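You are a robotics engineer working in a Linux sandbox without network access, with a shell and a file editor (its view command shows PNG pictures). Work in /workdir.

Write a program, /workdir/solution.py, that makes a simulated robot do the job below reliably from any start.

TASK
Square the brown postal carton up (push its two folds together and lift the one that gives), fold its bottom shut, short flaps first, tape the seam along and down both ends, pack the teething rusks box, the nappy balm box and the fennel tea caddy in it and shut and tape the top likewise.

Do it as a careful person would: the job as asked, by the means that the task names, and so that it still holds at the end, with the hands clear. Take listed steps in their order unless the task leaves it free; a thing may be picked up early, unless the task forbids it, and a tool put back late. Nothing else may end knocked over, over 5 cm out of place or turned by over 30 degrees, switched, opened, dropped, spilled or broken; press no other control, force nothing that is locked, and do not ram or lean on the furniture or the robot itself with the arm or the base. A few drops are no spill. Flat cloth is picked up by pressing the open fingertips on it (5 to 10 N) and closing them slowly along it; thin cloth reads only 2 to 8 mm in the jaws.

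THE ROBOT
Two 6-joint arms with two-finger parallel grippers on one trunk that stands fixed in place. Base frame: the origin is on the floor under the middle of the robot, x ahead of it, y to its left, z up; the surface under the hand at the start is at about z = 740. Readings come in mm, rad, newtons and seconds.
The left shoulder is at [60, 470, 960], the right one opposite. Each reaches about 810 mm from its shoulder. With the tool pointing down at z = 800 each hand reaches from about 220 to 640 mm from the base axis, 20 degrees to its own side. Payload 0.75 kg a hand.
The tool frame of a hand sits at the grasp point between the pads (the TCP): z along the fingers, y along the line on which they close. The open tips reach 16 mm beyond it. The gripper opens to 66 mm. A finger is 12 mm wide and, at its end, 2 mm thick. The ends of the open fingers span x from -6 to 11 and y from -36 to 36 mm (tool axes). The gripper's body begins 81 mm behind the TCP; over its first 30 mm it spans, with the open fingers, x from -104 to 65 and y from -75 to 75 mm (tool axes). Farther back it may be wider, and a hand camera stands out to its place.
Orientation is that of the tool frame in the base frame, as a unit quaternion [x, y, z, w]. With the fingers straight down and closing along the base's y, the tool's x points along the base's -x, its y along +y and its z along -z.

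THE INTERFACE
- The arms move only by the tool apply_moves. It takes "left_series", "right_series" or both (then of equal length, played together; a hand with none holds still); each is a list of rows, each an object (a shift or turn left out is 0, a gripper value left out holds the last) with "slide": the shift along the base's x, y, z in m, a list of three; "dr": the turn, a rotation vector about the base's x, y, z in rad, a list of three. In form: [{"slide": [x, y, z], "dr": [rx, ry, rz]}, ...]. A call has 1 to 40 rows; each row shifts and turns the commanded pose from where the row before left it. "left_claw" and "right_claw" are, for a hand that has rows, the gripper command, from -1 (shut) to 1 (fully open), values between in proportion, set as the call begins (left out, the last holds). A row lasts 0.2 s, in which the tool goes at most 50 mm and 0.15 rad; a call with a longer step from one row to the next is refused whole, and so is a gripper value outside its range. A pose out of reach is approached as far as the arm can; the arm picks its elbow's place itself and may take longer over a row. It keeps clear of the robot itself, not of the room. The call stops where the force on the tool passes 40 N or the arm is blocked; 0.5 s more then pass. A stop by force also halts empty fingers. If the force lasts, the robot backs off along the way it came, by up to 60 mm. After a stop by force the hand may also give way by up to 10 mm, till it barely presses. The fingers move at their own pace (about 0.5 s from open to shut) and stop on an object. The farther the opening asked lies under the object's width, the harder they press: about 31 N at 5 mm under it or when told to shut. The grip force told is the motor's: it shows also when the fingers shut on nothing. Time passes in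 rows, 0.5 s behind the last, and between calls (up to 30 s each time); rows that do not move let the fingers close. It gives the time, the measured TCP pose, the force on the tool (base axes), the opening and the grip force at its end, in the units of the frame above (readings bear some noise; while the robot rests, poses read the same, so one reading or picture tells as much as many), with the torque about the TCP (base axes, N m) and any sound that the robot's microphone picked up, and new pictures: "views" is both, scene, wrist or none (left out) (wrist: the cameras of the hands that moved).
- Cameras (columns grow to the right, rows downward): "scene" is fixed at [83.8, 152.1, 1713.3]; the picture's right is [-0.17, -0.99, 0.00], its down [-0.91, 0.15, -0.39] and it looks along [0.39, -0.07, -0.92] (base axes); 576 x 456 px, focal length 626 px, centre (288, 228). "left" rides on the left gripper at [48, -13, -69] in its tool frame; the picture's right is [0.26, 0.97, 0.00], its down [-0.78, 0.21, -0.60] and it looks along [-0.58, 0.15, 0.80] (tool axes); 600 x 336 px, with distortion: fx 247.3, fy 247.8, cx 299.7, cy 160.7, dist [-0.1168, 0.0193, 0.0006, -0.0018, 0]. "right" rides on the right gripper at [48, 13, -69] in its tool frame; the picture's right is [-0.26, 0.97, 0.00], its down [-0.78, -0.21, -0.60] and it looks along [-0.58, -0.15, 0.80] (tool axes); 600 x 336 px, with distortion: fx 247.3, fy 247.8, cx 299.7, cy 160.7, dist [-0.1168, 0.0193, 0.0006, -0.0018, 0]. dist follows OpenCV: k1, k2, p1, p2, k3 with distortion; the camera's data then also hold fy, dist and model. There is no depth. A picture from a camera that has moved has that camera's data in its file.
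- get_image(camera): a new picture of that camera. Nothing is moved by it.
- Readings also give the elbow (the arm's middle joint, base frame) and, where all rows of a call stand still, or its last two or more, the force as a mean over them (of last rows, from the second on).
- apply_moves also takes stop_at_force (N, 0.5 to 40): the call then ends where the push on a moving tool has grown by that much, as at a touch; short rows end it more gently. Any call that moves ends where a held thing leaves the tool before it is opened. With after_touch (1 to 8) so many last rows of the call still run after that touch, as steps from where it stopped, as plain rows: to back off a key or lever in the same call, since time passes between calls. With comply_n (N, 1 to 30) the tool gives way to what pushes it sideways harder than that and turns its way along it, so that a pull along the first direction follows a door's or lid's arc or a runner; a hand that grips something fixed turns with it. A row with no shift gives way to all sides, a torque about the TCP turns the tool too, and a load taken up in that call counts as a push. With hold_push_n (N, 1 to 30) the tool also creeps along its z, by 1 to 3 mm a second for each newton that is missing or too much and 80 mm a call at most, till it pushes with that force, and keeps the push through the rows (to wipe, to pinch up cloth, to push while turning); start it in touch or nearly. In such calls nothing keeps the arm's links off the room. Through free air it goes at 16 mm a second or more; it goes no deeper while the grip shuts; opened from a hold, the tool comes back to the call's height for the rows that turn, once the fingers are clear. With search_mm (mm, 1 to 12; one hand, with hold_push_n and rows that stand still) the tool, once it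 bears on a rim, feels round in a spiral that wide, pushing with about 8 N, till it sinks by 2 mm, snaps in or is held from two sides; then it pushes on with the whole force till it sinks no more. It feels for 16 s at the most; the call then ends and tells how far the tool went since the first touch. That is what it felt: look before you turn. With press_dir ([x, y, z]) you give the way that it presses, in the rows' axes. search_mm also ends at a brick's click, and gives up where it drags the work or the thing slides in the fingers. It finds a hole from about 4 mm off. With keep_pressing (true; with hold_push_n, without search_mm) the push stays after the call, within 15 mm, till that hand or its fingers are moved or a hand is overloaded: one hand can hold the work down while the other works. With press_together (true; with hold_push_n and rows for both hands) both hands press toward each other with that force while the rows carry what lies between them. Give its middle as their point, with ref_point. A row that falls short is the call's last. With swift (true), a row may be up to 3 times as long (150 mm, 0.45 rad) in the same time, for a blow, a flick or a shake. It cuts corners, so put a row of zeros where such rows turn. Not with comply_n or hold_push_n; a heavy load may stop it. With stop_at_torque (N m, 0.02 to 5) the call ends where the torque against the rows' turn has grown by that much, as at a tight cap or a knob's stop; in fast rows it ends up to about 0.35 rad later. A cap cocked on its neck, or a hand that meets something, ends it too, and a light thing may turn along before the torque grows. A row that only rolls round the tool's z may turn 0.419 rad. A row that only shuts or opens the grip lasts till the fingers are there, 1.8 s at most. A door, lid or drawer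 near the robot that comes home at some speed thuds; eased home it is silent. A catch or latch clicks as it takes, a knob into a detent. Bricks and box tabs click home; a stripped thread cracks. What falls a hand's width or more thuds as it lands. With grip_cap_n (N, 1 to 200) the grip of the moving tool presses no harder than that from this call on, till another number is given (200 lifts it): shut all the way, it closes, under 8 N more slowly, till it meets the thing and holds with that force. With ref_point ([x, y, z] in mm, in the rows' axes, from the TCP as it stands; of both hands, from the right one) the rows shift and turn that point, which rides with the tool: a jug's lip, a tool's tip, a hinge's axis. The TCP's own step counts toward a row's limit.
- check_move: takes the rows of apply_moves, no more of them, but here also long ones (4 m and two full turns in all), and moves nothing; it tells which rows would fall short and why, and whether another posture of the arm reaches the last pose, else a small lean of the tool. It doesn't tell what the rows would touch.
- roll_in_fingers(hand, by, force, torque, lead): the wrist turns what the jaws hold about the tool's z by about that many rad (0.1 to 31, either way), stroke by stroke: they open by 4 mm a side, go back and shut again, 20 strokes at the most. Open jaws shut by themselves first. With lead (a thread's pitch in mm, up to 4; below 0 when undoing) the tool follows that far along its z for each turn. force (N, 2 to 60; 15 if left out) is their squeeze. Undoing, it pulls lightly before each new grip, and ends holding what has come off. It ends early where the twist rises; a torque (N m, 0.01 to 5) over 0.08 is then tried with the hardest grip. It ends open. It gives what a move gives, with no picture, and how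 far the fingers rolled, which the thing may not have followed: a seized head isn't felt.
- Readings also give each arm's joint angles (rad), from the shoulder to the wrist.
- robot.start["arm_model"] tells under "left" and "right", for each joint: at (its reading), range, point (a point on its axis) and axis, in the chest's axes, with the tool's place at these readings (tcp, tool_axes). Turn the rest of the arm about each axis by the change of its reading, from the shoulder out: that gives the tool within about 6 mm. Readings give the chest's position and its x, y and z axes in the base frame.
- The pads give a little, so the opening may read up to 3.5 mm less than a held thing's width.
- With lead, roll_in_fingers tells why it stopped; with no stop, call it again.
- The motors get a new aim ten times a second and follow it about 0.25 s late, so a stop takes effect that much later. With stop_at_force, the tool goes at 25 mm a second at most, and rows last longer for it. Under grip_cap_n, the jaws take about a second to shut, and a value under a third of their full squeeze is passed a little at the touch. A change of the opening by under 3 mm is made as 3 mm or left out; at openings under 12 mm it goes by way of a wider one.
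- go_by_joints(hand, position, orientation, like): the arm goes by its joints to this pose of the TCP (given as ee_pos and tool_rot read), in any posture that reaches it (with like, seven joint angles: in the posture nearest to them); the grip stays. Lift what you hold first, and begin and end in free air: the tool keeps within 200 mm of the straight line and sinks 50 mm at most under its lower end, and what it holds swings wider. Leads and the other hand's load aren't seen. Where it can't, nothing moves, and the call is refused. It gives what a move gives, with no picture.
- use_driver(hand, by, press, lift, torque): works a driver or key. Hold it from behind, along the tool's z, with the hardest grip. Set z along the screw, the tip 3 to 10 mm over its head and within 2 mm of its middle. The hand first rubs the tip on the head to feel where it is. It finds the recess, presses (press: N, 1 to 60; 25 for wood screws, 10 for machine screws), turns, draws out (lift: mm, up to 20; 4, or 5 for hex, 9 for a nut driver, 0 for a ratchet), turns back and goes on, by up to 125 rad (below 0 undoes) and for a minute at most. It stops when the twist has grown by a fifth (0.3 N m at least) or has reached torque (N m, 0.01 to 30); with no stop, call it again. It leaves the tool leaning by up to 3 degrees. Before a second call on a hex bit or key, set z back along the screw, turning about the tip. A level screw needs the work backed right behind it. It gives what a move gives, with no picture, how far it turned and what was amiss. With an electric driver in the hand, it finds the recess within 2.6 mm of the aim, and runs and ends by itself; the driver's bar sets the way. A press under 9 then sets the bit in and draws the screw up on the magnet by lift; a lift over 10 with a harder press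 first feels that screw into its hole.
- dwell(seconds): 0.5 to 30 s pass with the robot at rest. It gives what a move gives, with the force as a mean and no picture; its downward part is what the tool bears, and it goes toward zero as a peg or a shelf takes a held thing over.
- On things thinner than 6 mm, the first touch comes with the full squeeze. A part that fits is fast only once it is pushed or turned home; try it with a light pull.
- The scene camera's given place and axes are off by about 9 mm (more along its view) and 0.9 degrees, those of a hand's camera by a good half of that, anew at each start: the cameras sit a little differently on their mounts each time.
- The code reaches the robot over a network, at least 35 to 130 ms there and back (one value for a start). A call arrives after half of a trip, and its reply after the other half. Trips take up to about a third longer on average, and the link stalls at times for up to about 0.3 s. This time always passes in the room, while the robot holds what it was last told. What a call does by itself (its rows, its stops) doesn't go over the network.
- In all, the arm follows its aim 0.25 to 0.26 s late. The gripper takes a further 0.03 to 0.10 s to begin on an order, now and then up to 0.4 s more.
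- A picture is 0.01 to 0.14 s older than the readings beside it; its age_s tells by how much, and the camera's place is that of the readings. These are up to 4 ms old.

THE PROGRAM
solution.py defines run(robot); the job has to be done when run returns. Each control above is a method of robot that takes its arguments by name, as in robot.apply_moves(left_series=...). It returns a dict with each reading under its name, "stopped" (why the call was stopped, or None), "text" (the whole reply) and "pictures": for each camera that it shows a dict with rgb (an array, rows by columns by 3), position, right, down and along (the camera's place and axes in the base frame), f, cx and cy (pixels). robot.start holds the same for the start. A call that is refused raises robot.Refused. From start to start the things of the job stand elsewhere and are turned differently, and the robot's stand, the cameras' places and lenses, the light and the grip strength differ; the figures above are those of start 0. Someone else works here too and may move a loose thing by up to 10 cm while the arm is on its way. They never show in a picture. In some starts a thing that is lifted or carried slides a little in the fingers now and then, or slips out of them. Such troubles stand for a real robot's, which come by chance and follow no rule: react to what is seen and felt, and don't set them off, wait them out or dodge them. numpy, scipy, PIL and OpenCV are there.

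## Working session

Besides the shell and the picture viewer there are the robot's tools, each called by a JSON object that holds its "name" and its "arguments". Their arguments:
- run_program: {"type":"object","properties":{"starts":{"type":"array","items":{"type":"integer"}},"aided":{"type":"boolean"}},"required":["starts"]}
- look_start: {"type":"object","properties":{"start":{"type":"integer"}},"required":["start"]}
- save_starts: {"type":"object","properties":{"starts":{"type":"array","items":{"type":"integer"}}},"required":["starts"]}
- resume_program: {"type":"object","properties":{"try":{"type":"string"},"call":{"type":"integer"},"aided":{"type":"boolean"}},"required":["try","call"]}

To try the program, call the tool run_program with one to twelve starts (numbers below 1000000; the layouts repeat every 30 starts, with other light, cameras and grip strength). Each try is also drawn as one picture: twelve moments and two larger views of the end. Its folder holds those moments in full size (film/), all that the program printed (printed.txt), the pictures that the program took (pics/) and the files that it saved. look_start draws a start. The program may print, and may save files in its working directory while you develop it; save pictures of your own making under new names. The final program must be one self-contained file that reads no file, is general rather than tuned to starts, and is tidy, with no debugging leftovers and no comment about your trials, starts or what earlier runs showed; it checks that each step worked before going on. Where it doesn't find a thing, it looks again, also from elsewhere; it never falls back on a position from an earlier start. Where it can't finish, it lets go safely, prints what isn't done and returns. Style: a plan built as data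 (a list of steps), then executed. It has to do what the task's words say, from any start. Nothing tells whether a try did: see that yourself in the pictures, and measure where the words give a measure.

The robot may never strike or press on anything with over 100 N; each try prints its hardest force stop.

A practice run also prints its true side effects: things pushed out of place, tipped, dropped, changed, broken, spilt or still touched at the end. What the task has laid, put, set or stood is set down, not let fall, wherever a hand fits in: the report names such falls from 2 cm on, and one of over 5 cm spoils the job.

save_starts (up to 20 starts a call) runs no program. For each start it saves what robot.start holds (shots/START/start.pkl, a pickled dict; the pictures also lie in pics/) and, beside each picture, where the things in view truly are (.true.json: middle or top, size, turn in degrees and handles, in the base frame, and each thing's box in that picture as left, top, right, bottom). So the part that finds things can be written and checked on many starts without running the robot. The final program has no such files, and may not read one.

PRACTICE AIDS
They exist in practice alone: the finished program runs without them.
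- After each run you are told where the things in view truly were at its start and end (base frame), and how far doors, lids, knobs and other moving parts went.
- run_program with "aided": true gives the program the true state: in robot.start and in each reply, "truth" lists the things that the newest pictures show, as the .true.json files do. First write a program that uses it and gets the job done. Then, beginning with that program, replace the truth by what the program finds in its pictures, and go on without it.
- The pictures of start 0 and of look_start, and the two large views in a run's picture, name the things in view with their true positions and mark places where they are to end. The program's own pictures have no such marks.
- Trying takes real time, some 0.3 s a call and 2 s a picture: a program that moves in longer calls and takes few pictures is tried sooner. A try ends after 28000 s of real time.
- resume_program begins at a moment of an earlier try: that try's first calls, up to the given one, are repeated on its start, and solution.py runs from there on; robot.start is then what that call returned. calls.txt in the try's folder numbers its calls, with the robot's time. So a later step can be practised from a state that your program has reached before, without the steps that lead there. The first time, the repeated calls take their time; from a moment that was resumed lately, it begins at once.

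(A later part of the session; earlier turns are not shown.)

View /workdir/pics/sheet0.png

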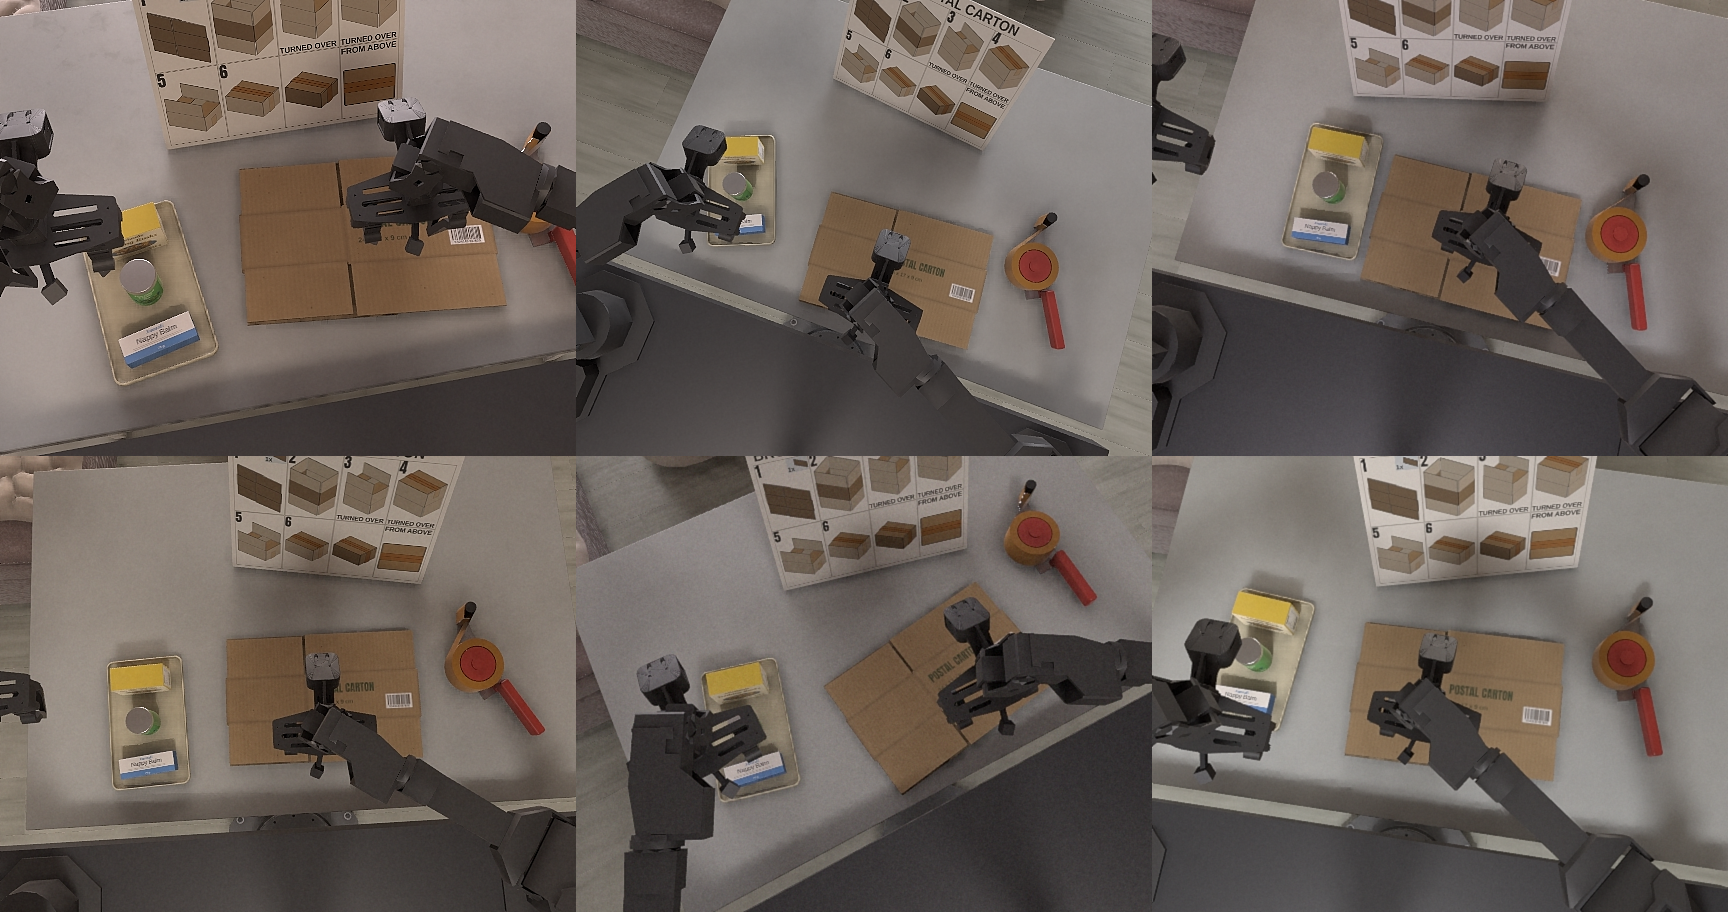

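View /workdir/pics/sheet6.png

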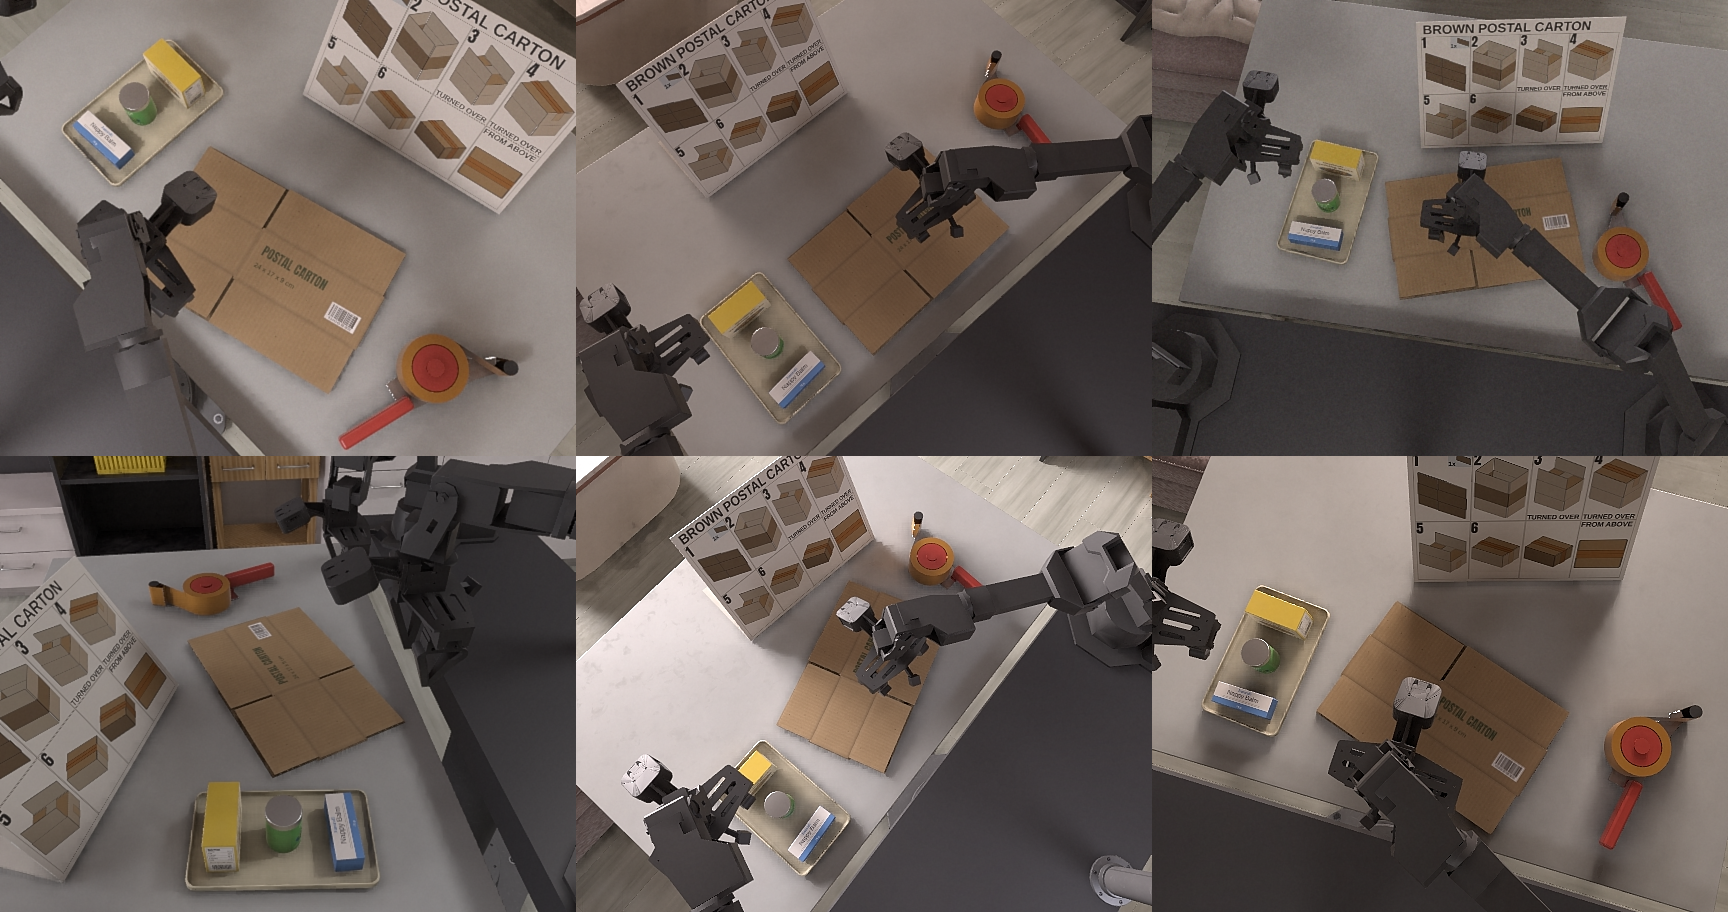

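View /workdir/pics/s0.png

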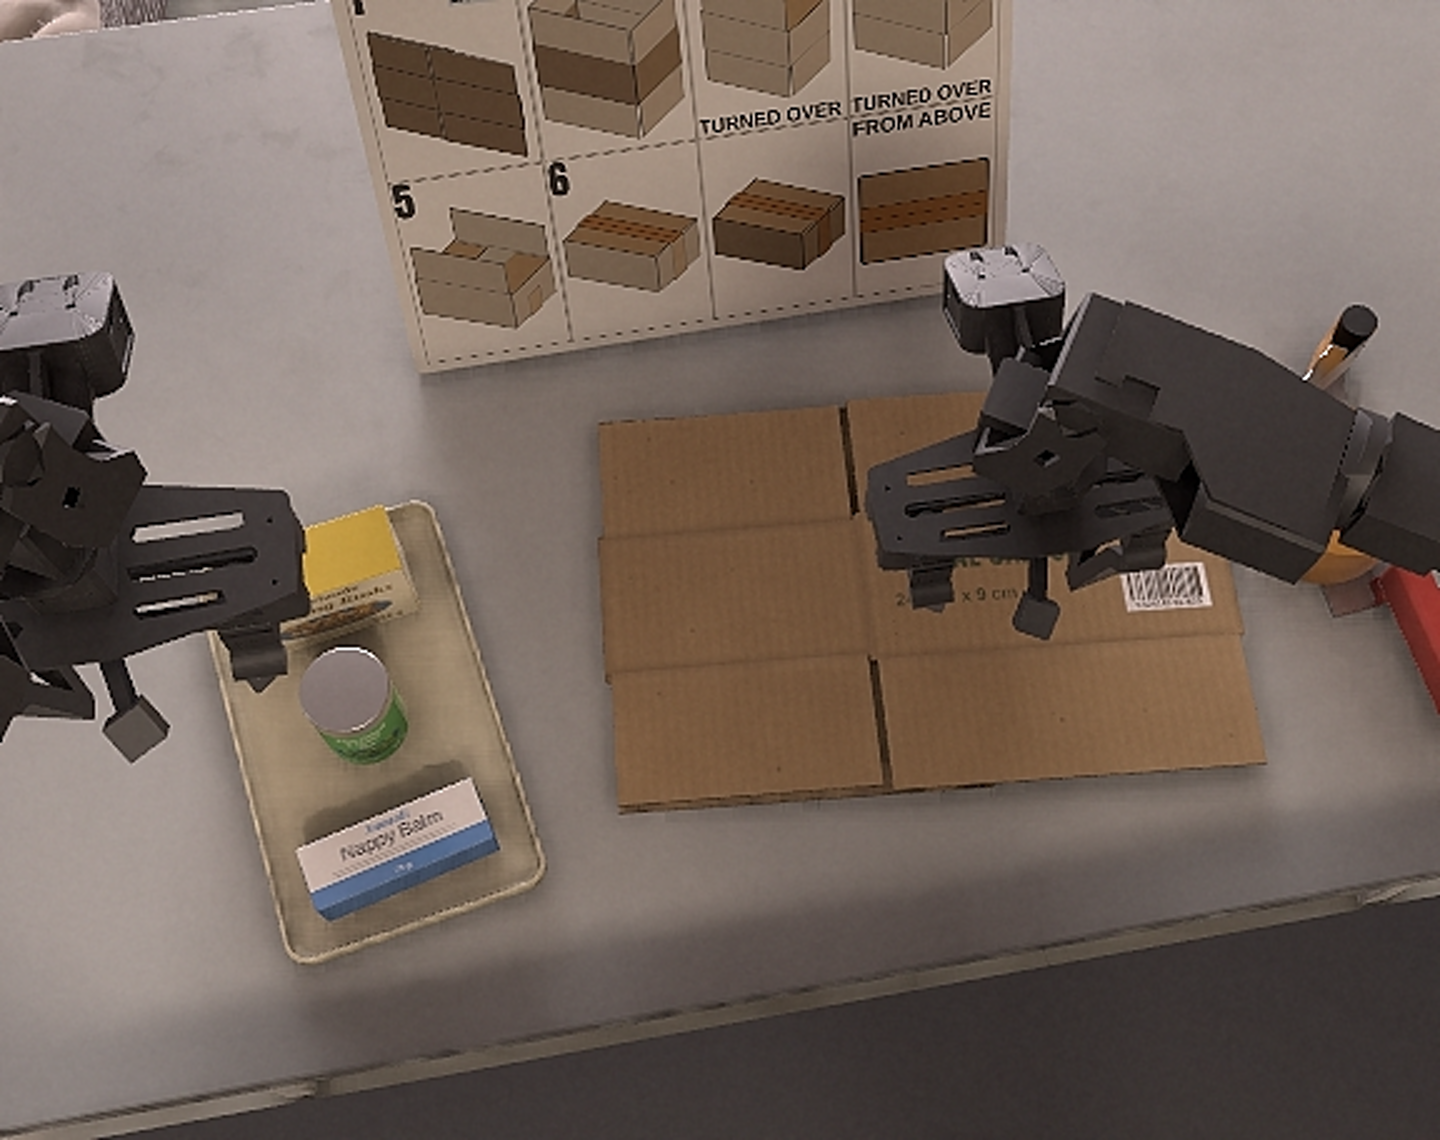

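```bash
cd /workdir; python3 -c "
import json,pickle
for i in range(20):
    T={}
    for c in ['scene','left','right']:
        for t in json.load(open(f'shots/{i}/pics/000_{c}.true.json'))['things']: T[t['name']]=t
    s=pickle.load(open(f'shots/{i}/start.pkl','rb'))
    print(i,'cam',s['pictures']['scene']['position'],s['pictures']['scene']['f'],s['pictures']['scene']['rgb'].shape,'chest',s['chest position'], 'L',s['left_ee_pos'],'R',s['right_ee_pos'])
    for n in ['brown postal carton','red tape gun','cream goods tray','teething rusks box','fennel tea caddy','nappy balm box','postal carton leaflet']:
        t=T.get(n)
        if t: print('    ',n[:14].ljust(14),t['centre'],t['size'],t['yaw'],t.get('handles',''),t['foot_top_z'])
    print('    ', [ (k[20:],T[k]['now']) for k in T if 'wall' in k], [k for k in T if not any(w in k for w in ['brown','tape gun','tray','rusks','caddy','balm','leaflet'])])
"
```

```text
0 cam [  83.8  152.1 1713.3] 626.4 (456, 576, 3) chest [0.2, 0.2, 959.9] L [323.0, 334.0, 1089.3] R [349.0, -46.2, 978.8]
     brown postal c [447.0, 34.0, 742.0] [240.0, 101.0, 4.0] -96.0  [740.0, 743.0]
     red tape gun   [412.0, -336.0, 769.0] [307.0, 125.0, 58.0] 5.0 [[320.0, -361.0, 769.0]] [740.0, 798.0]
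     cream goods tr [407.0, 312.0, 747.0] [160.0, 270.0, 14.0] -80.0  [740.0, 754.0]
     teething rusks [491.0, 326.0, 779.0] [105.0, 46.0, 70.0] -80.0  [744.0, 814.0]
     fennel tea cad [405.0, 312.0, 780.0] [53.0, 53.0, 72.0] -80.0  [744.0, 816.0]
     nappy balm box [319.0, 297.0, 761.0] [110.0, 40.0, 34.0] -76.0  [744.0, 778.0]
     postal carton  [751.0, 47.0, 873.0] [420.0, 193.0, 265.0] -89.0  [740.0, 1005.0]
     [('back wall', 178.0), ('left wall', 2.0)] []
1 cam [ 289.4   -4.9 1764.7] 425.4 (456, 576, 3) chest [-0.2, -0.0, 960.0] L [330.8, 255.3, 1064.5] R [285.5, -36.8, 1027.3]
     brown postal c [381.0, 5.0, 742.0] [240.0, 101.0, 4.0] -86.0  [740.0, 743.0]
     cream goods tr [437.0, 335.0, 747.0] [160.0, 270.0, 14.0] -68.0  [740.0, 754.0]
     teething rusks [516.0, 367.0, 779.0] [105.0, 46.0, 70.0] -68.0  [744.0, 814.0]
     fennel tea cad [436.0, 334.0, 780.0] [53.0, 53.0, 72.0] -68.0  [744.0, 816.0]
     nappy balm box [354.0, 302.0, 761.0] [110.0, 40.0, 34.0] -64.0  [744.0, 778.0]
     [('left wall', 2.0), ('back wall', 178.0)] []
2 cam [ 266.    13.5 1742.8] 480.8 (456, 576, 3) chest [-0.0, 0.1, 960.2] L [367.7, 396.6, 1091.4] R [349.2, -47.4, 978.8]
     brown postal c [388.0, 53.0, 742.0] [240.0, 101.0, 4.0] -91.0  [740.0, 743.0]
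     red tape gun   [427.0, -332.0, 769.0] [307.0, 125.0, 58.0] 17.0 [[343.0, -377.0, 769.0]] [740.0, 798.0]
     cream goods tr [418.0, 273.0, 747.0] [160.0, 270.0, 14.0] -88.0  [740.0, 754.0]
     teething rusks [503.0, 275.0, 779.0] [105.0, 46.0, 70.0] -88.0  [744.0, 814.0]
     fennel tea cad [416.0, 272.0, 780.0] [53.0, 53.0, 72.0] -88.0  [744.0, 816.0]
     nappy balm box [328.0, 270.0, 761.0] [110.0, 40.0, 34.0] -84.0  [744.0, 778.0]
     [('back wall', 178.0), ('left wall', 2.0)] []
3 cam [ 316.7   22.9 1778.6] 481.6 (456, 576, 3) chest [-0.1, -0.1, 960.1] L [402.2, 391.3, 1091.9] R [349.5, -42.3, 979.0]
     brown postal c [441.0, 16.0, 742.0] [240.0, 101.0, 4.0] -91.0  [740.0, 743.0]
     red tape gun   [460.0, -416.0, 769.0] [307.0, 125.0, 58.0] 31.0 [[388.0, -479.0, 769.0]] [740.0, 798.0]
     cream goods tr [409.0, 303.0, 747.0] [160.0, 270.0, 14.0] -87.0  [740.0, 754.0]
     teething rusks [494.0, 307.0, 779.0] [105.0, 46.0, 70.0] -87.0  [744.0, 814.0]
     fennel tea cad [407.0, 303.0, 780.0] [53.0, 53.0, 72.0] -87.0  [744.0, 816.0]
     nappy balm box [319.0, 299.0, 761.0] [110.0, 40.0, 34.0] -83.0  [744.0, 778.0]
     [('left wall', 2.0), ('back wall', 178.0)] []
4 cam [ 208.   191.4 1733.3] 496.1 (456, 576, 3) chest [-0.1, -0.1, 960.0] L [360.8, 326.3, 1081.3] R [285.5, -37.8, 1038.4]
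     brown postal c [378.0, 7.0, 742.0] [240.0, 101.0, 4.0] -82.0  [740.0, 743.0]
     cream goods tr [485.0, 314.0, 747.0] [160.0, 270.0, 14.0] -104.0  [740.0, 754.0]
     teething rusks [567.0, 294.0, 779.0] [105.0, 46.0, 70.0] -104.0  [744.0, 814.0]
     fennel tea cad [483.0, 315.0, 780.0] [53.0, 53.0, 72.0] -104.0  [744.0, 816.0]
     nappy balm box [397.0, 336.0, 761.0] [110.0, 40.0, 34.0] -100.0  [744.0, 778.0]
     [('left wall', 2.0), ('back wall', 178.0)] []
5 cam [ 259.2  -82.1 1773. ] 531.6 (456, 576, 3) chest [0.2, 0.0, 959.9] L [296.0, 193.6, 1104.7] R [350.0, -39.3, 978.5]
     brown postal c [446.0, 0.0, 742.0] [240.0, 101.0, 4.0] -89.0  [740.0, 743.0]
     cream goods tr [471.0, 317.0, 747.0] [160.0, 270.0, 14.0] -95.0  [740.0, 754.0]
     teething rusks [556.0, 310.0, 779.0] [105.0, 46.0, 70.0] -95.0  [744.0, 814.0]
     fennel tea cad [469.0, 317.0, 780.0] [53.0, 53.0, 72.0] -95.0  [744.0, 816.0]
     nappy balm box [382.0, 325.0, 761.0] [110.0, 40.0, 34.0] -91.0  [744.0, 778.0]
     [('left wall', 2.0), ('back wall', 178.0)] []
6 cam [ 315.1 -229.6 1777.4] 603.3 (456, 576, 3) chest [0.0, 0.1, 960.3] L [312.0, 278.3, 1074.4] R [286.0, -36.4, 1033.8]
     brown postal c [406.0, -2.0, 742.0] [240.0, 101.0, 4.0] -76.0  [740.0, 743.0]
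     cream goods tr [470.0, 279.0, 747.0] [160.0, 270.0, 14.0] -92.0  [740.0, 754.0]
     teething rusks [555.0, 277.0, 779.0] [105.0, 46.0, 70.0] -92.0  [744.0, 814.0]
     fennel tea cad [468.0, 279.0, 780.0] [53.0, 53.0, 72.0] -92.0  [744.0, 816.0]
     nappy balm box [380.0, 282.0, 761.0] [110.0, 40.0, 34.0] -88.0  [744.0, 778.0]
     [('left wall', 2.0), ('back wall', 178.0)] []
7 cam [ 206.6  247.9 1753.9] 493.9 (456, 576, 3) chest [-0.0, -0.1, 960.1] L [407.9, 429.2, 1028.6] R [350.6, -34.4, 978.6]
     brown postal c [397.0, 63.0, 742.0] [240.0, 101.0, 4.0] -88.0  [740.0, 743.0]
     cream goods tr [406.0, 319.0, 747.0] [160.0, 270.0, 14.0] -88.0  [740.0, 754.0]
     teething rusks [491.0, 322.0, 779.0] [105.0, 46.0, 70.0] -88.0  [744.0, 814.0]
     fennel tea cad [404.0, 319.0, 780.0] [53.0, 53.0, 72.0] -88.0  [744.0, 816.0]
     nappy balm box [316.0, 317.0, 761.0] [110.0, 40.0, 34.0] -84.0  [744.0, 778.0]
     [('back wall', 178.0), ('left wall', 2.0)] []
8 cam [   9.6  -17.  2066.9] 626.4 (456, 576, 3) chest [-0.2, 0.0, 960.0] L [393.7, 326.2, 1081.0] R [351.5, -19.5, 978.1]
     brown postal c [434.0, 19.0, 742.0] [240.0, 101.0, 4.0] -74.0  [740.0, 743.0]
     red tape gun   [405.0, -388.0, 769.0] [307.0, 125.0, 58.0] 32.0 [[335.0, -453.0, 769.0]] [740.0, 798.0]
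     cream goods tr [467.0, 284.0, 747.0] [160.0, 270.0, 14.0] -96.0  [740.0, 754.0]
     teething rusks [552.0, 276.0, 779.0] [105.0, 46.0, 70.0] -96.0  [744.0, 814.0]
     fennel tea cad [465.0, 284.0, 780.0] [53.0, 53.0, 72.0] -96.0  [744.0, 816.0]
     nappy balm box [378.0, 293.0, 761.0] [110.0, 40.0, 34.0] -92.0  [744.0, 778.0]
     postal carton  [758.0, -88.0, 873.0] [420.0, 193.0, 265.0] -80.0  [740.0, 1005.0]
     [('left wall', 2.0), ('back wall', 178.0)] []
9 cam [ 548.3  700.2 1451.1] 527.8 (456, 576, 3) chest [0.1, -0.1, 960.0] L [333.0, 252.3, 1056.5] R [348.0, -56.9, 979.4]
     brown postal c [406.0, 2.0, 742.0] [240.0, 101.0, 4.0] -69.0  [740.0, 743.0]
     cream goods tr [490.0, 275.0, 747.0] [160.0, 270.0, 14.0] -96.0  [740.0, 754.0]
     teething rusks [574.0, 266.0, 779.0] [105.0, 46.0, 70.0] -96.0  [744.0, 814.0]
     fennel tea cad [488.0, 275.0, 780.0] [53.0, 53.0, 72.0] -96.0  [744.0, 816.0]
     nappy balm box [400.0, 284.0, 761.0] [110.0, 40.0, 34.0] -92.0  [744.0, 778.0]
     [('left wall', 2.0), ('back wall', 178.0)] []
10 cam [ 232.3  209.9 1771.1] 453.3 (456, 576, 3) chest [0.0, 0.0, 959.9] L [388.4, 351.3, 1062.5] R [351.7, -20.1, 978.6]
     brown postal c [418.0, 31.0, 742.0] [240.0, 101.0, 4.0] -75.0  [740.0, 743.0]
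     red tape gun   [455.0, -378.0, 769.0] [307.0, 125.0, 58.0] -7.0 [[360.0, -384.0, 769.0]] [740.0, 798.0]
     cream goods tr [388.0, 302.0, 747.0] [160.0, 270.0, 14.0] -91.0  [740.0, 754.0]
     teething rusks [473.0, 301.0, 779.0] [105.0, 46.0, 70.0] -91.0  [744.0, 814.0]
     fennel tea cad [386.0, 302.0, 780.0] [53.0, 53.0, 72.0] -91.0  [744.0, 816.0]
     nappy balm box [298.0, 303.0, 761.0] [110.0, 40.0, 34.0] -87.0  [744.0, 778.0]
     [('left wall', 2.0), ('back wall', 178.0)] []
11 cam [ 274.2 -109.1 1795.1] 553.0 (456, 576, 3) chest [-0.1, 0.0, 960.1] L [377.6, 283.2, 1082.5] R [283.2, -56.3, 1068.0]
     brown postal c [450.0, 15.0, 742.0] [240.0, 101.0, 4.0] -108.0  [740.0, 743.0]
     cream goods tr [428.0, 292.0, 747.0] [160.0, 270.0, 14.0] -95.0  [740.0, 754.0]
     teething rusks [513.0, 284.0, 779.0] [105.0, 46.0, 70.0] -95.0  [744.0, 814.0]
     fennel tea cad [426.0, 292.0, 780.0] [53.0, 53.0, 72.0] -95.0  [744.0, 816.0]
     nappy balm box [339.0, 300.0, 761.0] [110.0, 40.0, 34.0] -91.0  [744.0, 778.0]
     [('back wall', 178.0), ('left wall', 2.0)] []
12 cam [  70.3  -94.  2089.4] 626.4 (456, 576, 3) chest [-0.1, 0.0, 959.8] L [376.4, 323.5, 1013.3] R [283.1, -53.8, 1056.7]
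     brown postal c [459.0, 12.0, 742.0] [240.0, 101.0, 4.0] -97.0  [740.0, 743.0]
     cream goods tr [417.0, 308.0, 747.0] [160.0, 270.0, 14.0] -68.0  [740.0, 754.0]
     teething rusks [496.0, 339.0, 779.0] [105.0, 46.0, 70.0] -68.0  [744.0, 814.0]
     fennel tea cad [416.0, 307.0, 780.0] [53.0, 53.0, 72.0] -68.0  [744.0, 816.0]
     nappy balm box [334.0, 275.0, 761.0] [110.0, 40.0, 34.0] -64.0  [744.0, 778.0]
     [('back wall', 178.0), ('left wall', 2.0)] []
13 cam [ 193.9  -46.6 1776.5] 481.0 (456, 576, 3) chest [0.2, -0.0, 960.0] L [331.5, 254.9, 1067.2] R [345.5, -67.2, 978.8]
     brown postal c [353.0, 1.0, 742.0] [240.0, 101.0, 4.0] -85.0  [740.0, 743.0]
     red tape gun   [358.0, -369.0, 769.0] [307.0, 125.0, 58.0] 15.0 [[271.0, -410.0, 769.0]] [740.0, 798.0]
     cream goods tr [426.0, 263.0, 747.0] [160.0, 270.0, 14.0] -99.0  [740.0, 754.0]
     teething rusks [510.0, 250.0, 779.0] [105.0, 46.0, 70.0] -99.0  [744.0, 814.0]
     fennel tea cad [424.0, 264.0, 780.0] [53.0, 53.0, 72.0] -99.0  [744.0, 816.0]
     nappy balm box [337.0, 277.0, 761.0] [110.0, 40.0, 34.0] -95.0  [744.0, 778.0]
     [('back wall', 178.0), ('left wall', 2.0)] []
14 cam [ 180.    70.1 1783.5] 500.4 (456, 576, 3) chest [0.1, 0.0, 959.9] L [361.3, 320.2, 1107.5] R [352.6, 8.3, 978.3]
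     brown postal c [383.0, 43.0, 742.0] [240.0, 101.0, 4.0] -88.0  [740.0, 743.0]
     red tape gun   [448.0, -372.0, 769.0] [307.0, 125.0, 58.0] 13.0 [[360.0, -410.0, 769.0]] [740.0, 798.0]
     cream goods tr [428.0, 337.0, 747.0] [160.0, 270.0, 14.0] -89.0  [740.0, 754.0]
     teething rusks [513.0, 339.0, 779.0] [105.0, 46.0, 70.0] -89.0  [744.0, 814.0]
     fennel tea cad [426.0, 337.0, 780.0] [53.0, 53.0, 72.0] -89.0  [744.0, 816.0]
     nappy balm box [338.0, 336.0, 761.0] [110.0, 40.0, 34.0] -85.0  [744.0, 778.0]
     [('left wall', 2.0), ('back wall', 178.0)] []
15 cam [  75.1    7.1 1679. ] 539.2 (456, 576, 3) chest [0.1, -0.2, 960.1] L [385.5, 312.4, 1022.6] R [351.8, -21.3, 978.4]
     brown postal c [384.0, 46.0, 742.0] [240.0, 101.0, 4.0] -107.0  [740.0, 743.0]
     red tape gun   [403.0, -384.0, 769.0] [307.0, 125.0, 58.0] 1.0 [[310.0, -404.0, 769.0]] [740.0, 798.0]
     cream goods tr [422.0, 287.0, 747.0] [160.0, 270.0, 14.0] -93.0  [740.0, 754.0]
     teething rusks [507.0, 283.0, 779.0] [105.0, 46.0, 70.0] -93.0  [744.0, 814.0]
     fennel tea cad [420.0, 287.0, 780.0] [53.0, 53.0, 72.0] -93.0  [744.0, 816.0]
     nappy balm box [332.0, 292.0, 761.0] [110.0, 40.0, 34.0] -89.0  [744.0, 778.0]
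     postal carton  [762.0, -12.0, 873.0] [420.0, 193.0, 265.0] -100.0  [740.0, 1005.0]
     [('back wall', 178.0), ('left wall', 2.0)] []
16 cam [ 232.7   95.8 1793.3] 513.9 (456, 576, 3) chest [-0.1, 0.1, 959.9] L [333.7, 328.3, 1014.0] R [288.2, -4.4, 1039.2]
     brown postal c [427.0, 43.0, 742.0] [240.0, 101.0, 4.0] -76.0  [740.0, 743.0]
     cream goods tr [432.0, 299.0, 747.0] [160.0, 270.0, 14.0] -96.0  [740.0, 754.0]
     teething rusks [517.0, 290.0, 779.0] [105.0, 46.0, 70.0] -96.0  [744.0, 814.0]
     fennel tea cad [430.0, 299.0, 780.0] [53.0, 53.0, 72.0] -96.0  [744.0, 816.0]
     nappy balm box [343.0, 308.0, 761.0] [110.0, 40.0, 34.0] -92.0  [744.0, 778.0]
     [('left wall', 2.0), ('back wall', 178.0)] []
17 cam [ 261.1  299.6 1793.9] 475.4 (456, 576, 3) chest [0.1, -0.1, 960.1] L [429.6, 404.5, 1041.4] R [286.6, -30.4, 1061.5]
     brown postal c [399.0, 21.0, 742.0] [240.0, 101.0, 4.0] -79.0  [740.0, 743.0]
     cream goods tr [378.0, 306.0, 747.0] [160.0, 270.0, 14.0] -74.0  [740.0, 754.0]
     teething rusks [460.0, 330.0, 779.0] [105.0, 46.0, 70.0] -74.0  [744.0, 814.0]
     fennel tea cad [376.0, 306.0, 780.0] [53.0, 53.0, 72.0] -74.0  [744.0, 816.0]
     nappy balm box [292.0, 281.0, 761.0] [110.0, 40.0, 34.0] -70.0  [744.0, 778.0]
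     [('left wall', 2.0), ('back wall', 178.0)] []
18 cam [ 233.5 -177.9 1708.9] 599.7 (456, 576, 3) chest [0.0, -0.1, 959.9] L [414.8, 317.4, 1061.1] R [287.1, -26.7, 1054.1]
     brown postal c [456.0, 5.0, 742.0] [240.0, 101.0, 4.0] -94.0  [740.0, 743.0]
     cream goods tr [478.0, 273.0, 747.0] [160.0, 270.0, 14.0] -87.0  [740.0, 754.0]
     teething rusks [562.0, 277.0, 779.0] [105.0, 46.0, 70.0] -87.0  [744.0, 814.0]
     fennel tea cad [476.0, 273.0, 780.0] [53.0, 53.0, 72.0] -87.0  [744.0, 816.0]
     nappy balm box [388.0, 269.0, 761.0] [110.0, 40.0, 34.0] -83.0  [744.0, 778.0]
     [('left wall', 2.0), ('back wall', 178.0)] []
19 cam [   5.7  413.5 1562. ] 563.9 (456, 576, 3) chest [-0.1, -0.0, 959.9] L [448.3, 340.0, 1031.3] R [348.0, -53.2, 1009.1]
     brown postal c [368.0, 42.0, 742.0] [240.0, 101.0, 4.0] -70.0  [740.0, 743.0]
     red tape gun   [507.0, -360.0, 769.0] [307.0, 125.0, 58.0] -16.0 [[412.0, -352.0, 769.0]] [740.0, 798.0]
     cream goods tr [405.0, 292.0, 747.0] [160.0, 270.0, 14.0] -82.0  [740.0, 754.0]
     teething rusks [489.0, 304.0, 779.0] [105.0, 46.0, 70.0] -82.0  [744.0, 814.0]
     fennel tea cad [403.0, 291.0, 780.0] [53.0, 53.0, 72.0] -82.0  [744.0, 816.0]
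     nappy balm box [316.0, 279.0, 761.0] [110.0, 40.0, 34.0] -78.0  [744.0, 778.0]
     [('back wall', 178.0), ('left wall', 2.0)] []
```

```bash
mkdir -p /workdir/dev; cd /workdir/dev; cat > lib0.py <<'EOF'
import numpy as np, cv2, json, time
from scipy.spatial.transform import Rotation as Rot
np.set_printoptions(precision=1, suppress=True, linewidth=200)
A = lambda *v: np.array(v, float)
def unit(v):
    v = np.asarray(v, float); return v / np.linalg.norm(v)
def rot(axis, deg): return Rot.from_rotvec(unit(axis) * np.radians(deg)).as_matrix()
X, Y, Z = np.eye(3)
DOWN = np.diag([-1., 1., -1.])
def frame(z, y):
    z = unit(z); y = unit(np.asarray(y, float) - z * np.dot(y, z)); return np.column_stack([np.cross(y, z), y, z])
def framex(z, x):
    z = unit(z); x = unit(np.asarray(x, float) - z * np.dot(x, z)); return np.column_stack([x, np.cross(z, x), z])
def rv(R): return Rot.from_matrix(R).as_rotvec()
def RV(v): return Rot.from_rotvec(v).as_matrix()
class Bot:
    def __init__(s, robot):
        s.r = robot; s.last = robot.start
        s.cmd = {h: s.pose(h) for h in ('left', 'right')}
    def pose(s, h):
        return np.array(s.last[h + '_ee_pos'], float), Rot.from_quat(s.last[h + '_tool_rot']).as_matrix()
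    def go(s, left=None, right=None, v=30., w=0.12, tail=0, tag='', **kw):
        T = {h: t for h, t in (('left', left), ('right', right)) if t is not None}
        T = {h: (t if isinstance(t, list) else [t]) for h, t in T.items()}
        rows = {h: [] for h in T}
        for k in range(max(len(t) for t in T.values())):
            d = {}
            for h in T:
                p0, R0 = s.cmd[h]
                p1, R1 = T[h][min(k, len(T[h]) - 1)]
                p1 = p0 if p1 is None else np.array(p1, float); R1 = R0 if R1 is None else R1
                d[h] = (p1 - p0, rv(R1 @ R0.T)); s.cmd[h] = (p1, R1)
            n = int(np.ceil(max(max(np.linalg.norm(a) / v, np.linalg.norm(b) / w, 1) for a, b in d.values())))
            for h in T: rows[h] += [{'slide': list(d[h][0] / n / 1000), 'dr': list(d[h][1] / n)}] * n
        for h in T: rows[h] += [{'slide': [0, 0, 0]}] * tail
        n = len(rows[h]); views = kw.pop('views', None)
        for i in range(0, n, 40):
            k2 = dict(kw)
            if views and i + 40 >= n: k2['views'] = views
            s.last = s.r.apply_moves(**{h + '_series': rows[h][i:i + 40] for h in T}, **k2)
            if s.last['stopped']: print('STOP', s.last['stopped']); break
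        for h in T: s.show(h, tag)
        return s.last
    def show(s, h, tag=''):
        p, R = s.pose(h)
        print(tag, h[0], 't%.1f' % s.last['time_s'], p, 'err', p - s.cmd[h][0], np.degrees(rv(R @ s.cmd[h][1].T)), 'F', A(*s.last[h + '_force']), 'w', s.last[h + '_grip_width'], s.last[h + '_grasp_force'])
def look(hand, eye, target, up=Z):
    sg = 1 if hand == 'right' else -1
    C = np.column_stack([A(-0.26 * sg, 0.97, 0), A(-0.78, -0.21 * sg, -0.6), A(-0.58, -0.15 * sg, 0.8)])
    u, _, vt = np.linalg.svd(C); C = u @ vt
    al = unit(np.asarray(target, float) - eye); dn = unit(-np.asarray(up, float) + al * np.dot(up, al))
    R = np.column_stack([np.cross(dn, al), dn, al]) @ C.T
    return np.asarray(eye, float) - R @ A(48, 13 * sg, -69), R
EOF
cat > e1.py <<'EOF'
def run(robot):
    b = Bot(robot)
    r = b.go(left=([300, 480, 1050], DOWN), right=([330, -330, 950], DOWN), views='both')
    print(r['text']); print(r.keys()); print(json.dumps(r.get('truth'))[:6000])
    b.go(right=(None, None), tail=3)
    b.go(right=([400, -350, 870], DOWN), views='wrist')
    b.go(right=([470, -330, 840], DOWN), views='wrist')
    b.go(right=([400, -420, 830], rot(Z, 80) @ DOWN), views='wrist')
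    b.go(right=([510, -400, 810], rot(Z, 80) @ DOWN), views='wrist')
    b.go(right=([450, -330, 880], DOWN))
    b.go(right=([420, -270, 830], rot(Z, -80) @ DOWN), views='wrist')
    b.go(right=([520, -260, 810], rot(Z, -80) @ DOWN), views='wrist')
    b.go(right=([450, -200, 950], DOWN))
    b.go(right=look('right', A(480, -30, 940), A(720, 40, 880), up=-Z), views='wrist')
    r = b.go(right=([300, -480, 1050], DOWN), views='scene')
    print(robot.check_move(right_series=[{'slide': [0.6, 0, 0]}]))
EOF
cat > build.sh <<'EOF'
#!/bin/bash
cd /workdir/dev; cat "$@" > ../solution.py; python3 -m py_compile ../solution.py
EOF
chmod +x build.sh; ./build.sh lib0.py e1.py
```

```text
(no output)
```

{"name": "run_program", "arguments": {"starts": [0], "aided": true}}

```text
start 0: the program ran to its end; ended at 28 s after 13 calls; force stops 0; side effects: none; picture: runs/003_start0/film.png
truly, at the start (base frame, mm): brown postal carton middle [447.0, 34.0, 742.0], turned -96.0 degrees; teething rusks box middle [491.0, 326.0, 779.0], turned -80.0 degrees; brown postal carton inside top [403.0, 39.0, 828.0], turned -96.0 degrees; nappy balm box middle [319.0, 297.0, 761.0], turned -76.0 degrees; fennel tea caddy middle [405.0, 312.0, 780.0], turned -80.0 degrees; brown postal carton back bottom flap middle [337.0, -125.0, 752.0], turned to 0.0 degrees (shut 90.0, open 0.0); brown postal carton front bottom flap middle [354.0, 44.0, 742.0], turned to 0.0 degrees (shut 90.0, open 0.0); brown postal carton back wall middle [430.0, -135.0, 752.0], turned to 178.0 degrees (shut 90.0, open 0.0); brown postal carton left bottom flap middle [361.0, 78.0, 749.0], turned to 0.0 degrees (shut 90.0, open 0.0); brown postal carton left wall middle [451.0, 69.0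, 749.0], turned to 2.0 degrees (shut 90.0, open 0.0); brown postal carton back top flap middle [524.0, -144.0, 752.0], turned to 0.0 degrees (shut 90.0, open 0.0); brown postal carton front top flap middle [541.0, 25.0, 742.0], turned to 0.0 degrees (shut 90.0, open 0.0); brown postal carton left top flap middle [540.0, 61.0, 749.0], turned to 0.0 degrees (shut 90.0, open 0.0); cream goods tray middle [407.0, 312.0, 747.0], turned -80.0 degrees; red tape gun middle [412.0, -336.0, 769.0], turned 5.0 degrees; postal carton leaflet middle [751.0, 47.0, 873.0], turned -89.0 degrees
truly, at the end (base frame, mm): brown postal carton middle [447.0, 34.0, 742.0], turned -96.0 degrees; teething rusks box middle [491.0, 326.0, 779.0], turned -80.0 degrees; brown postal carton inside top [403.0, 39.0, 828.0], turned -96.0 degrees; nappy balm box middle [319.0, 297.0, 761.0], turned -76.0 degrees; fennel tea caddy middle [405.0, 312.0, 780.0], turned -80.0 degrees; red tape gun middle [412.0, -336.0, 769.0], turned 5.0 degrees; cream goods tray middle [407.0, 312.0, 747.0], turned -80.0 degrees; brown postal carton right bottom flap middle [337.0, -161.0, 745.0], turned to -0.0 degrees (shut 90.0, open 0.0)
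truly, parts that move: brown postal carton back bottom flap turns from 90 (shut) to 0 (open) degrees: 0 at the start, 0 to 0 on the way, 0 at the end; brown postal carton front bottom flap turns from 90 (shut) to 0 (open) degrees: 0 at the start, 0 to 0 on the way, 0 at the end; brown postal carton back wall turns from 90 (shut) to 0 (open) degrees: 178 at the start, 178 to 178 on the way, 178 at the end; brown postal carton left bottom flap turns from 90 (shut) to 0 (open) degrees: 0 at the start, 0 to 0 on the way, 0 at the end; brown postal carton left wall turns from 90 (shut) to 0 (open) degrees: 2 at the start, 2 to 2 on the way, 2 at the end; brown postal carton back top flap turns from 90 (shut) to 0 (open) degrees: 0 at the start, 0 to 0 on the way, 0 at the end; brown postal carton front top flap turns from 90 (shut) to 0 (open) degrees: 0 at the start, 0 to 0 on the way, 0 at the end; brown postal carton left top flap turns from 90 (shut) to 0 (open) degrees: 0 at the start, 0 to 0 on the way, 0 at the end
 39.0, 742.0], "now": 0.0, "shut_open": [90.0, 0.0]}]
 r t4.0 [ 329.  -330.5  955.5] err [-1.  -0.5  5.5] [0.3 0.3 0. ] F [6.8 3.8 0.2] w 66.0 0.1
 r t5.3 [ 394.3 -353.2  876.8] err [-5.7 -3.2  6.8] [0.7 0.3 0. ] F [-6.6 -2.9  0.5] w 66.0 0.2
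 r t6.5 [ 463.5 -331.1  843.3] err [-6.5 -1.1  3.3] [0.7 0.2 0. ] F [-8.4 -3.4  0.7] w 66.0 0.1
 r t9.4 [ 398.1 -418.9  832.2] err [-1.9  1.1  2.2] [0.7 2.4 0.1] F [ 9.7  2.7 -3.9] w 66.0 0.1
 r t10.8 [ 506.1 -402.5  814.7] err [-3.9 -2.5  4.7] [0.8 1.7 0.2] F [-10.3  -1.6   1.2] w 66.0 0.0
 r t13.8 [ 449.5 -330.2  878.4] err [-0.5 -0.2 -1.6] [0.8 0.8 0.2] F [10.7  2.9 -2.8] w 66.0 0.1
 r t16.8 [ 419.4 -270.4  837.6] err [-0.6 -0.4  7.6] [-0.9 -0.7  0.1] F [1.8 1.2 3.9] w 66.0 0.0
 r t18.2 [ 514.5 -264.8  810.7] err [-5.5 -4.8  0.7] [-1.1 -0.4 -0. ] F [-9.  -4.8  1.7] w 66.0 0.1
 r t21.2 [ 449.5 -202.6  940.4] err [-0.5 -2.6 -9.6] [-0.6  1.1 -0.3] F [ 1.2  0.6 -5.8] w 66.0 0.0
 r t23.3 [556.7 -12.1 916.5] err [-2.5 -4.8 -2.3] [-0.   1.3  0.5] F [-11.2 -12.6  -0.3] w 66.0 0.0
 r t27.7 [ 301.7 -478.4 1052.6] err [1.7 1.6 2.6] [1.1 0.9 0.1] F [ 1.3 -0.9 -3.1] w 66.0 0.1
{'stopped': None, 'text': 'right hand would fall short: row 1 (row 1: the arm is stretched; short by 311.0 mm and 0.0 rad; no clear posture reaches the last pose from here)', 'right hand would fall short': 'row 1 (row 1: the arm is stretched; short by 311.0 mm and 0.0 rad; no clear posture reaches the last pose from here)', 'truth': [{'name': 'brown postal carton', 'centre': [447.0, 34.0, 742.0], 'size': [240.0, 101.0, 4.0], 'yaw': -96.0, 'tilt': 0, 'foot_top_z': [740.0, 743.0]}, {'name': 'teething rusks box', 'centre': [491.0, 326.0, 779.0], 'size': [105.0, 46.0, 70.0], 'yaw': -80.0, 'tilt': 0, 'foot_top_z': [744.0, 814.0]}, {'name': 'brown postal carton inside', 'top': [403.0, 39.0, 828.0], 'size': [228.0, 158.0], 'yaw': -96.0}, {'name': 'nappy balm box', 'centre': [319.0, 297.0, 761.0], 'size': [110.0, 40.0, 34.0], 'yaw': -76.0, 'tilt': 0, 'foot_top_z': [744.0, 778.0]}, {'name': 'fennel tea caddy', 'centre':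 [405.0, 312.0, 780.0], 'size': [53.0, 53.0, 72.0], 'yaw': -80.0, 'tilt': 0, 'foot_top_z': [744.0, 816.0]}, {'name': 'red tape gun', 'centre': [412.0, -336.0, 769.0], 'size': [307.0, 125.0, 58.0], 'yaw': 5.0, 'tilt': 0, 'foot_top_z': [740.0, 798.0], 'handles': [[320.0, -361.0, 769.0]]}, {'name': 'cream goods tray', 'centre': [407.0, 312.0, 747.0], 'size': [160.0, 270.0, 14.0], 'yaw': -80.0, 'tilt': 0, 'foot_top_z': [740.0, 754.0]}], 'pictures': {}}
```

```bash
cd /workdir/runs/003_start0; ls . pics film; cat calls.txt; head -c 2500 printed.txt; cat > /workdir/dev/sheet.py <<'EOF'
import sys,cv2,numpy as np
# usage: sheet.py out cols scale files...
out,cols,sc=sys.argv[1],int(sys.argv[2]),float(sys.argv[3])
ims=[]
for f in sys.argv[4:]:
    crop=None
    if '@' in f: f,c=f.split('@'); crop=[int(v) for v in c.split(',')]
    im=cv2.imread(f)
    if crop: im=im[crop[1]:crop[3],crop[0]:crop[2]]
    im=cv2.resize(im,None,fx=sc,fy=sc,interpolation=cv2.INTER_CUBIC if sc>1 else cv2.INTER_AREA)
    cv2.putText(im,f.split('/')[-1][:-4],(3,12),0,0.45,(0,255,255),1); ims.append(im)
H=max(i.shape[0] for i in ims);W=max(i.shape[1] for i in ims)
rows=(len(ims)+cols-1)//cols
S=np.zeros((H*rows,W*cols,3),np.uint8)
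for k,i in enumerate(ims): S[k//cols*H:k//cols*H+i.shape[0],k%cols*W:k%cols*W+i.shape[1]]=i
cv2.imwrite('/workdir/pics/'+out+'.png',S)
EOF
python3 /workdir/dev/sheet.py a 2 1.5 $(ls pics/*right.png | tail -7)
```

```text
.:
calls.txt
film
film.png
pics
printed.txt
solution.py

film:
00_0s.png
01_3s.png
02_3s.png
03_9s.png
04_9s.png
05_17s.png
06_17s.png
07_23s.png
08_23s.png
09_28s.png
10_28s.png
11_28s.png

pics:
000_left.json
000_left.png
000_right.json
000_right.png
000_scene.json
000_scene.png
001_left.json
001_left.png
001_right.json
001_right.png
001_scene.json
001_scene.png
003_right.json
003_right.png
004_right.json
004_right.png
005_right.json
005_right.png
007_right.json
007_right.png
009_right.json
009_right.png
011_right.json
011_right.png
013_right.json
013_right.png
015_scene.json
015_scene.png
1 2.6 s apply_moves
2 4.0 s apply_moves
3 5.3 s apply_moves
4 6.5 s apply_moves
5 9.4 s apply_moves
6 10.8 s apply_moves
7 13.8 s apply_moves
8 16.8 s apply_moves
9 18.2 s apply_moves
10 21.2 s apply_moves
11 23.3 s apply_moves
12 27.7 s apply_moves
13 27.8 s check_move
 l t2.6 [ 301.5  479.4 1051.2] err [ 1.5 -0.6  1.2] [-0.2  0.3  0.2] F [6.7 0.3 2.4] w 66.0 0.1
 r t2.6 [ 330.1 -329.8  955.5] err [0.1 0.2 5.5] [ 0.5  0.3 -0.2] F [8.5 4.2 0.4] w 66.0 0.2
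time_s: 2.6
left_ee_pos: [301.5, 479.4, 1051.2]
left_tool_rot: [-0.002, 1.0, -0.002, -0.003]
left_force: [6.7, 0.3, 2.4]
left_ft_torque: [0.03, 0.26, 0.02]
left_grip_width: 66.0
left_grasp_force: 0.1
left_joint angles: [-0.042, -0.382, 0.0, 1.986, 0.003, 1.546, -0.04]
left_elbow: [3.0, 467.9, 1260.9]
right_ee_pos: [330.1, -329.8, 955.5]
right_tool_rot: [0.002, 1.0, 0.004, -0.003]
right_force: [8.5, 4.2, 0.4]
right_ft_torque: [-0.15, 0.12, 0.01]
right_grip_width: 66.0
right_grasp_force: 0.2
right_joint angles: [0.473, -0.112, 0.0, 2.054, 0.01, 1.203, 0.471]
right_elbow: [82.9, -458.0, 1265.1]
left joints allow a turn about the tool's z of: [2.967, -2.967]
right joints allow a turn about the tool's z of: [2.443, -3.491]
chest position: [0.2, 0.2, 959.9]
chest axes: [[1.0, 0.0, 0.0], [0.0, 1.0, 0.0], [0.0, 0.0, 1.0]]
dict_keys(['stopped', 'text', 'time_s', 'left_ee_pos', 'left_tool_rot', 'left_force', 'left_ft_torque', 'left_grip_width', 'left_grasp_force', 'left_joint angles', 'left_elbow', 'right_ee_pos', 'right_tool_rot', 'right_force', 'right_ft_torque', 'right_grip_width', 'right_grasp_force', 'right_joint angles', 'right_elbow', "left joints allow a turn about the tool's z of", "right joints allow a turn about the tool's z of", 'chest position', 'chest axes', 'truth', 'pictures'])
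[{"name": "brown postal carton", "centre": [447.0, 34.0, 742.0], "size": [240.0, 101.0, 4.0], "yaw": -96.0, "tilt": 0, "foot_top_z": [740.0, 743.0]}, {"name": "teething rusks box", "centre": [491.0, 326.0, 779.0], "size": [105.0, 46.0, 70.0], "yaw": -80.0, "tilt": 0, "foot_top_z": [744.0, 814.0]}, {"name": "brown postal carton inside", "top": [403.0, 39.0, 828.0], "size": [228.0, 158.0], "yaw": -96.0}, {"name": "nappy balm box", "centre": [319.0, 297.0, 761.0], "size": [110.0, 40.0, 34.0], "yaw": -76.0, "tilt": 0, "foot_top_z": [744.0, 778.0]}, {"name": "fennel tea caddy", "centre": [405.0, 312.0, 780.0], "size": [53.0, 53.0, 72.0], "yaw": -80.0, "tilt": 0, "foot_top_z": [744.0, 816.0]}, {"name": "red tape gun", "centre": [412.0, -336.0, 769.0], "size": [307.0, 125.0, 58.0], "yaw": 5.0, "tilt": 0, "foot_top_z": [740.0, 798.0], "handles": [[320.0, -361.0, 769.0]]}, {"name": "brown postal carton right bottom flap", "centre": [337.0, -161.0, 745.0], "handles": [[306.0, -130.0, 744.0]], "moves":
```

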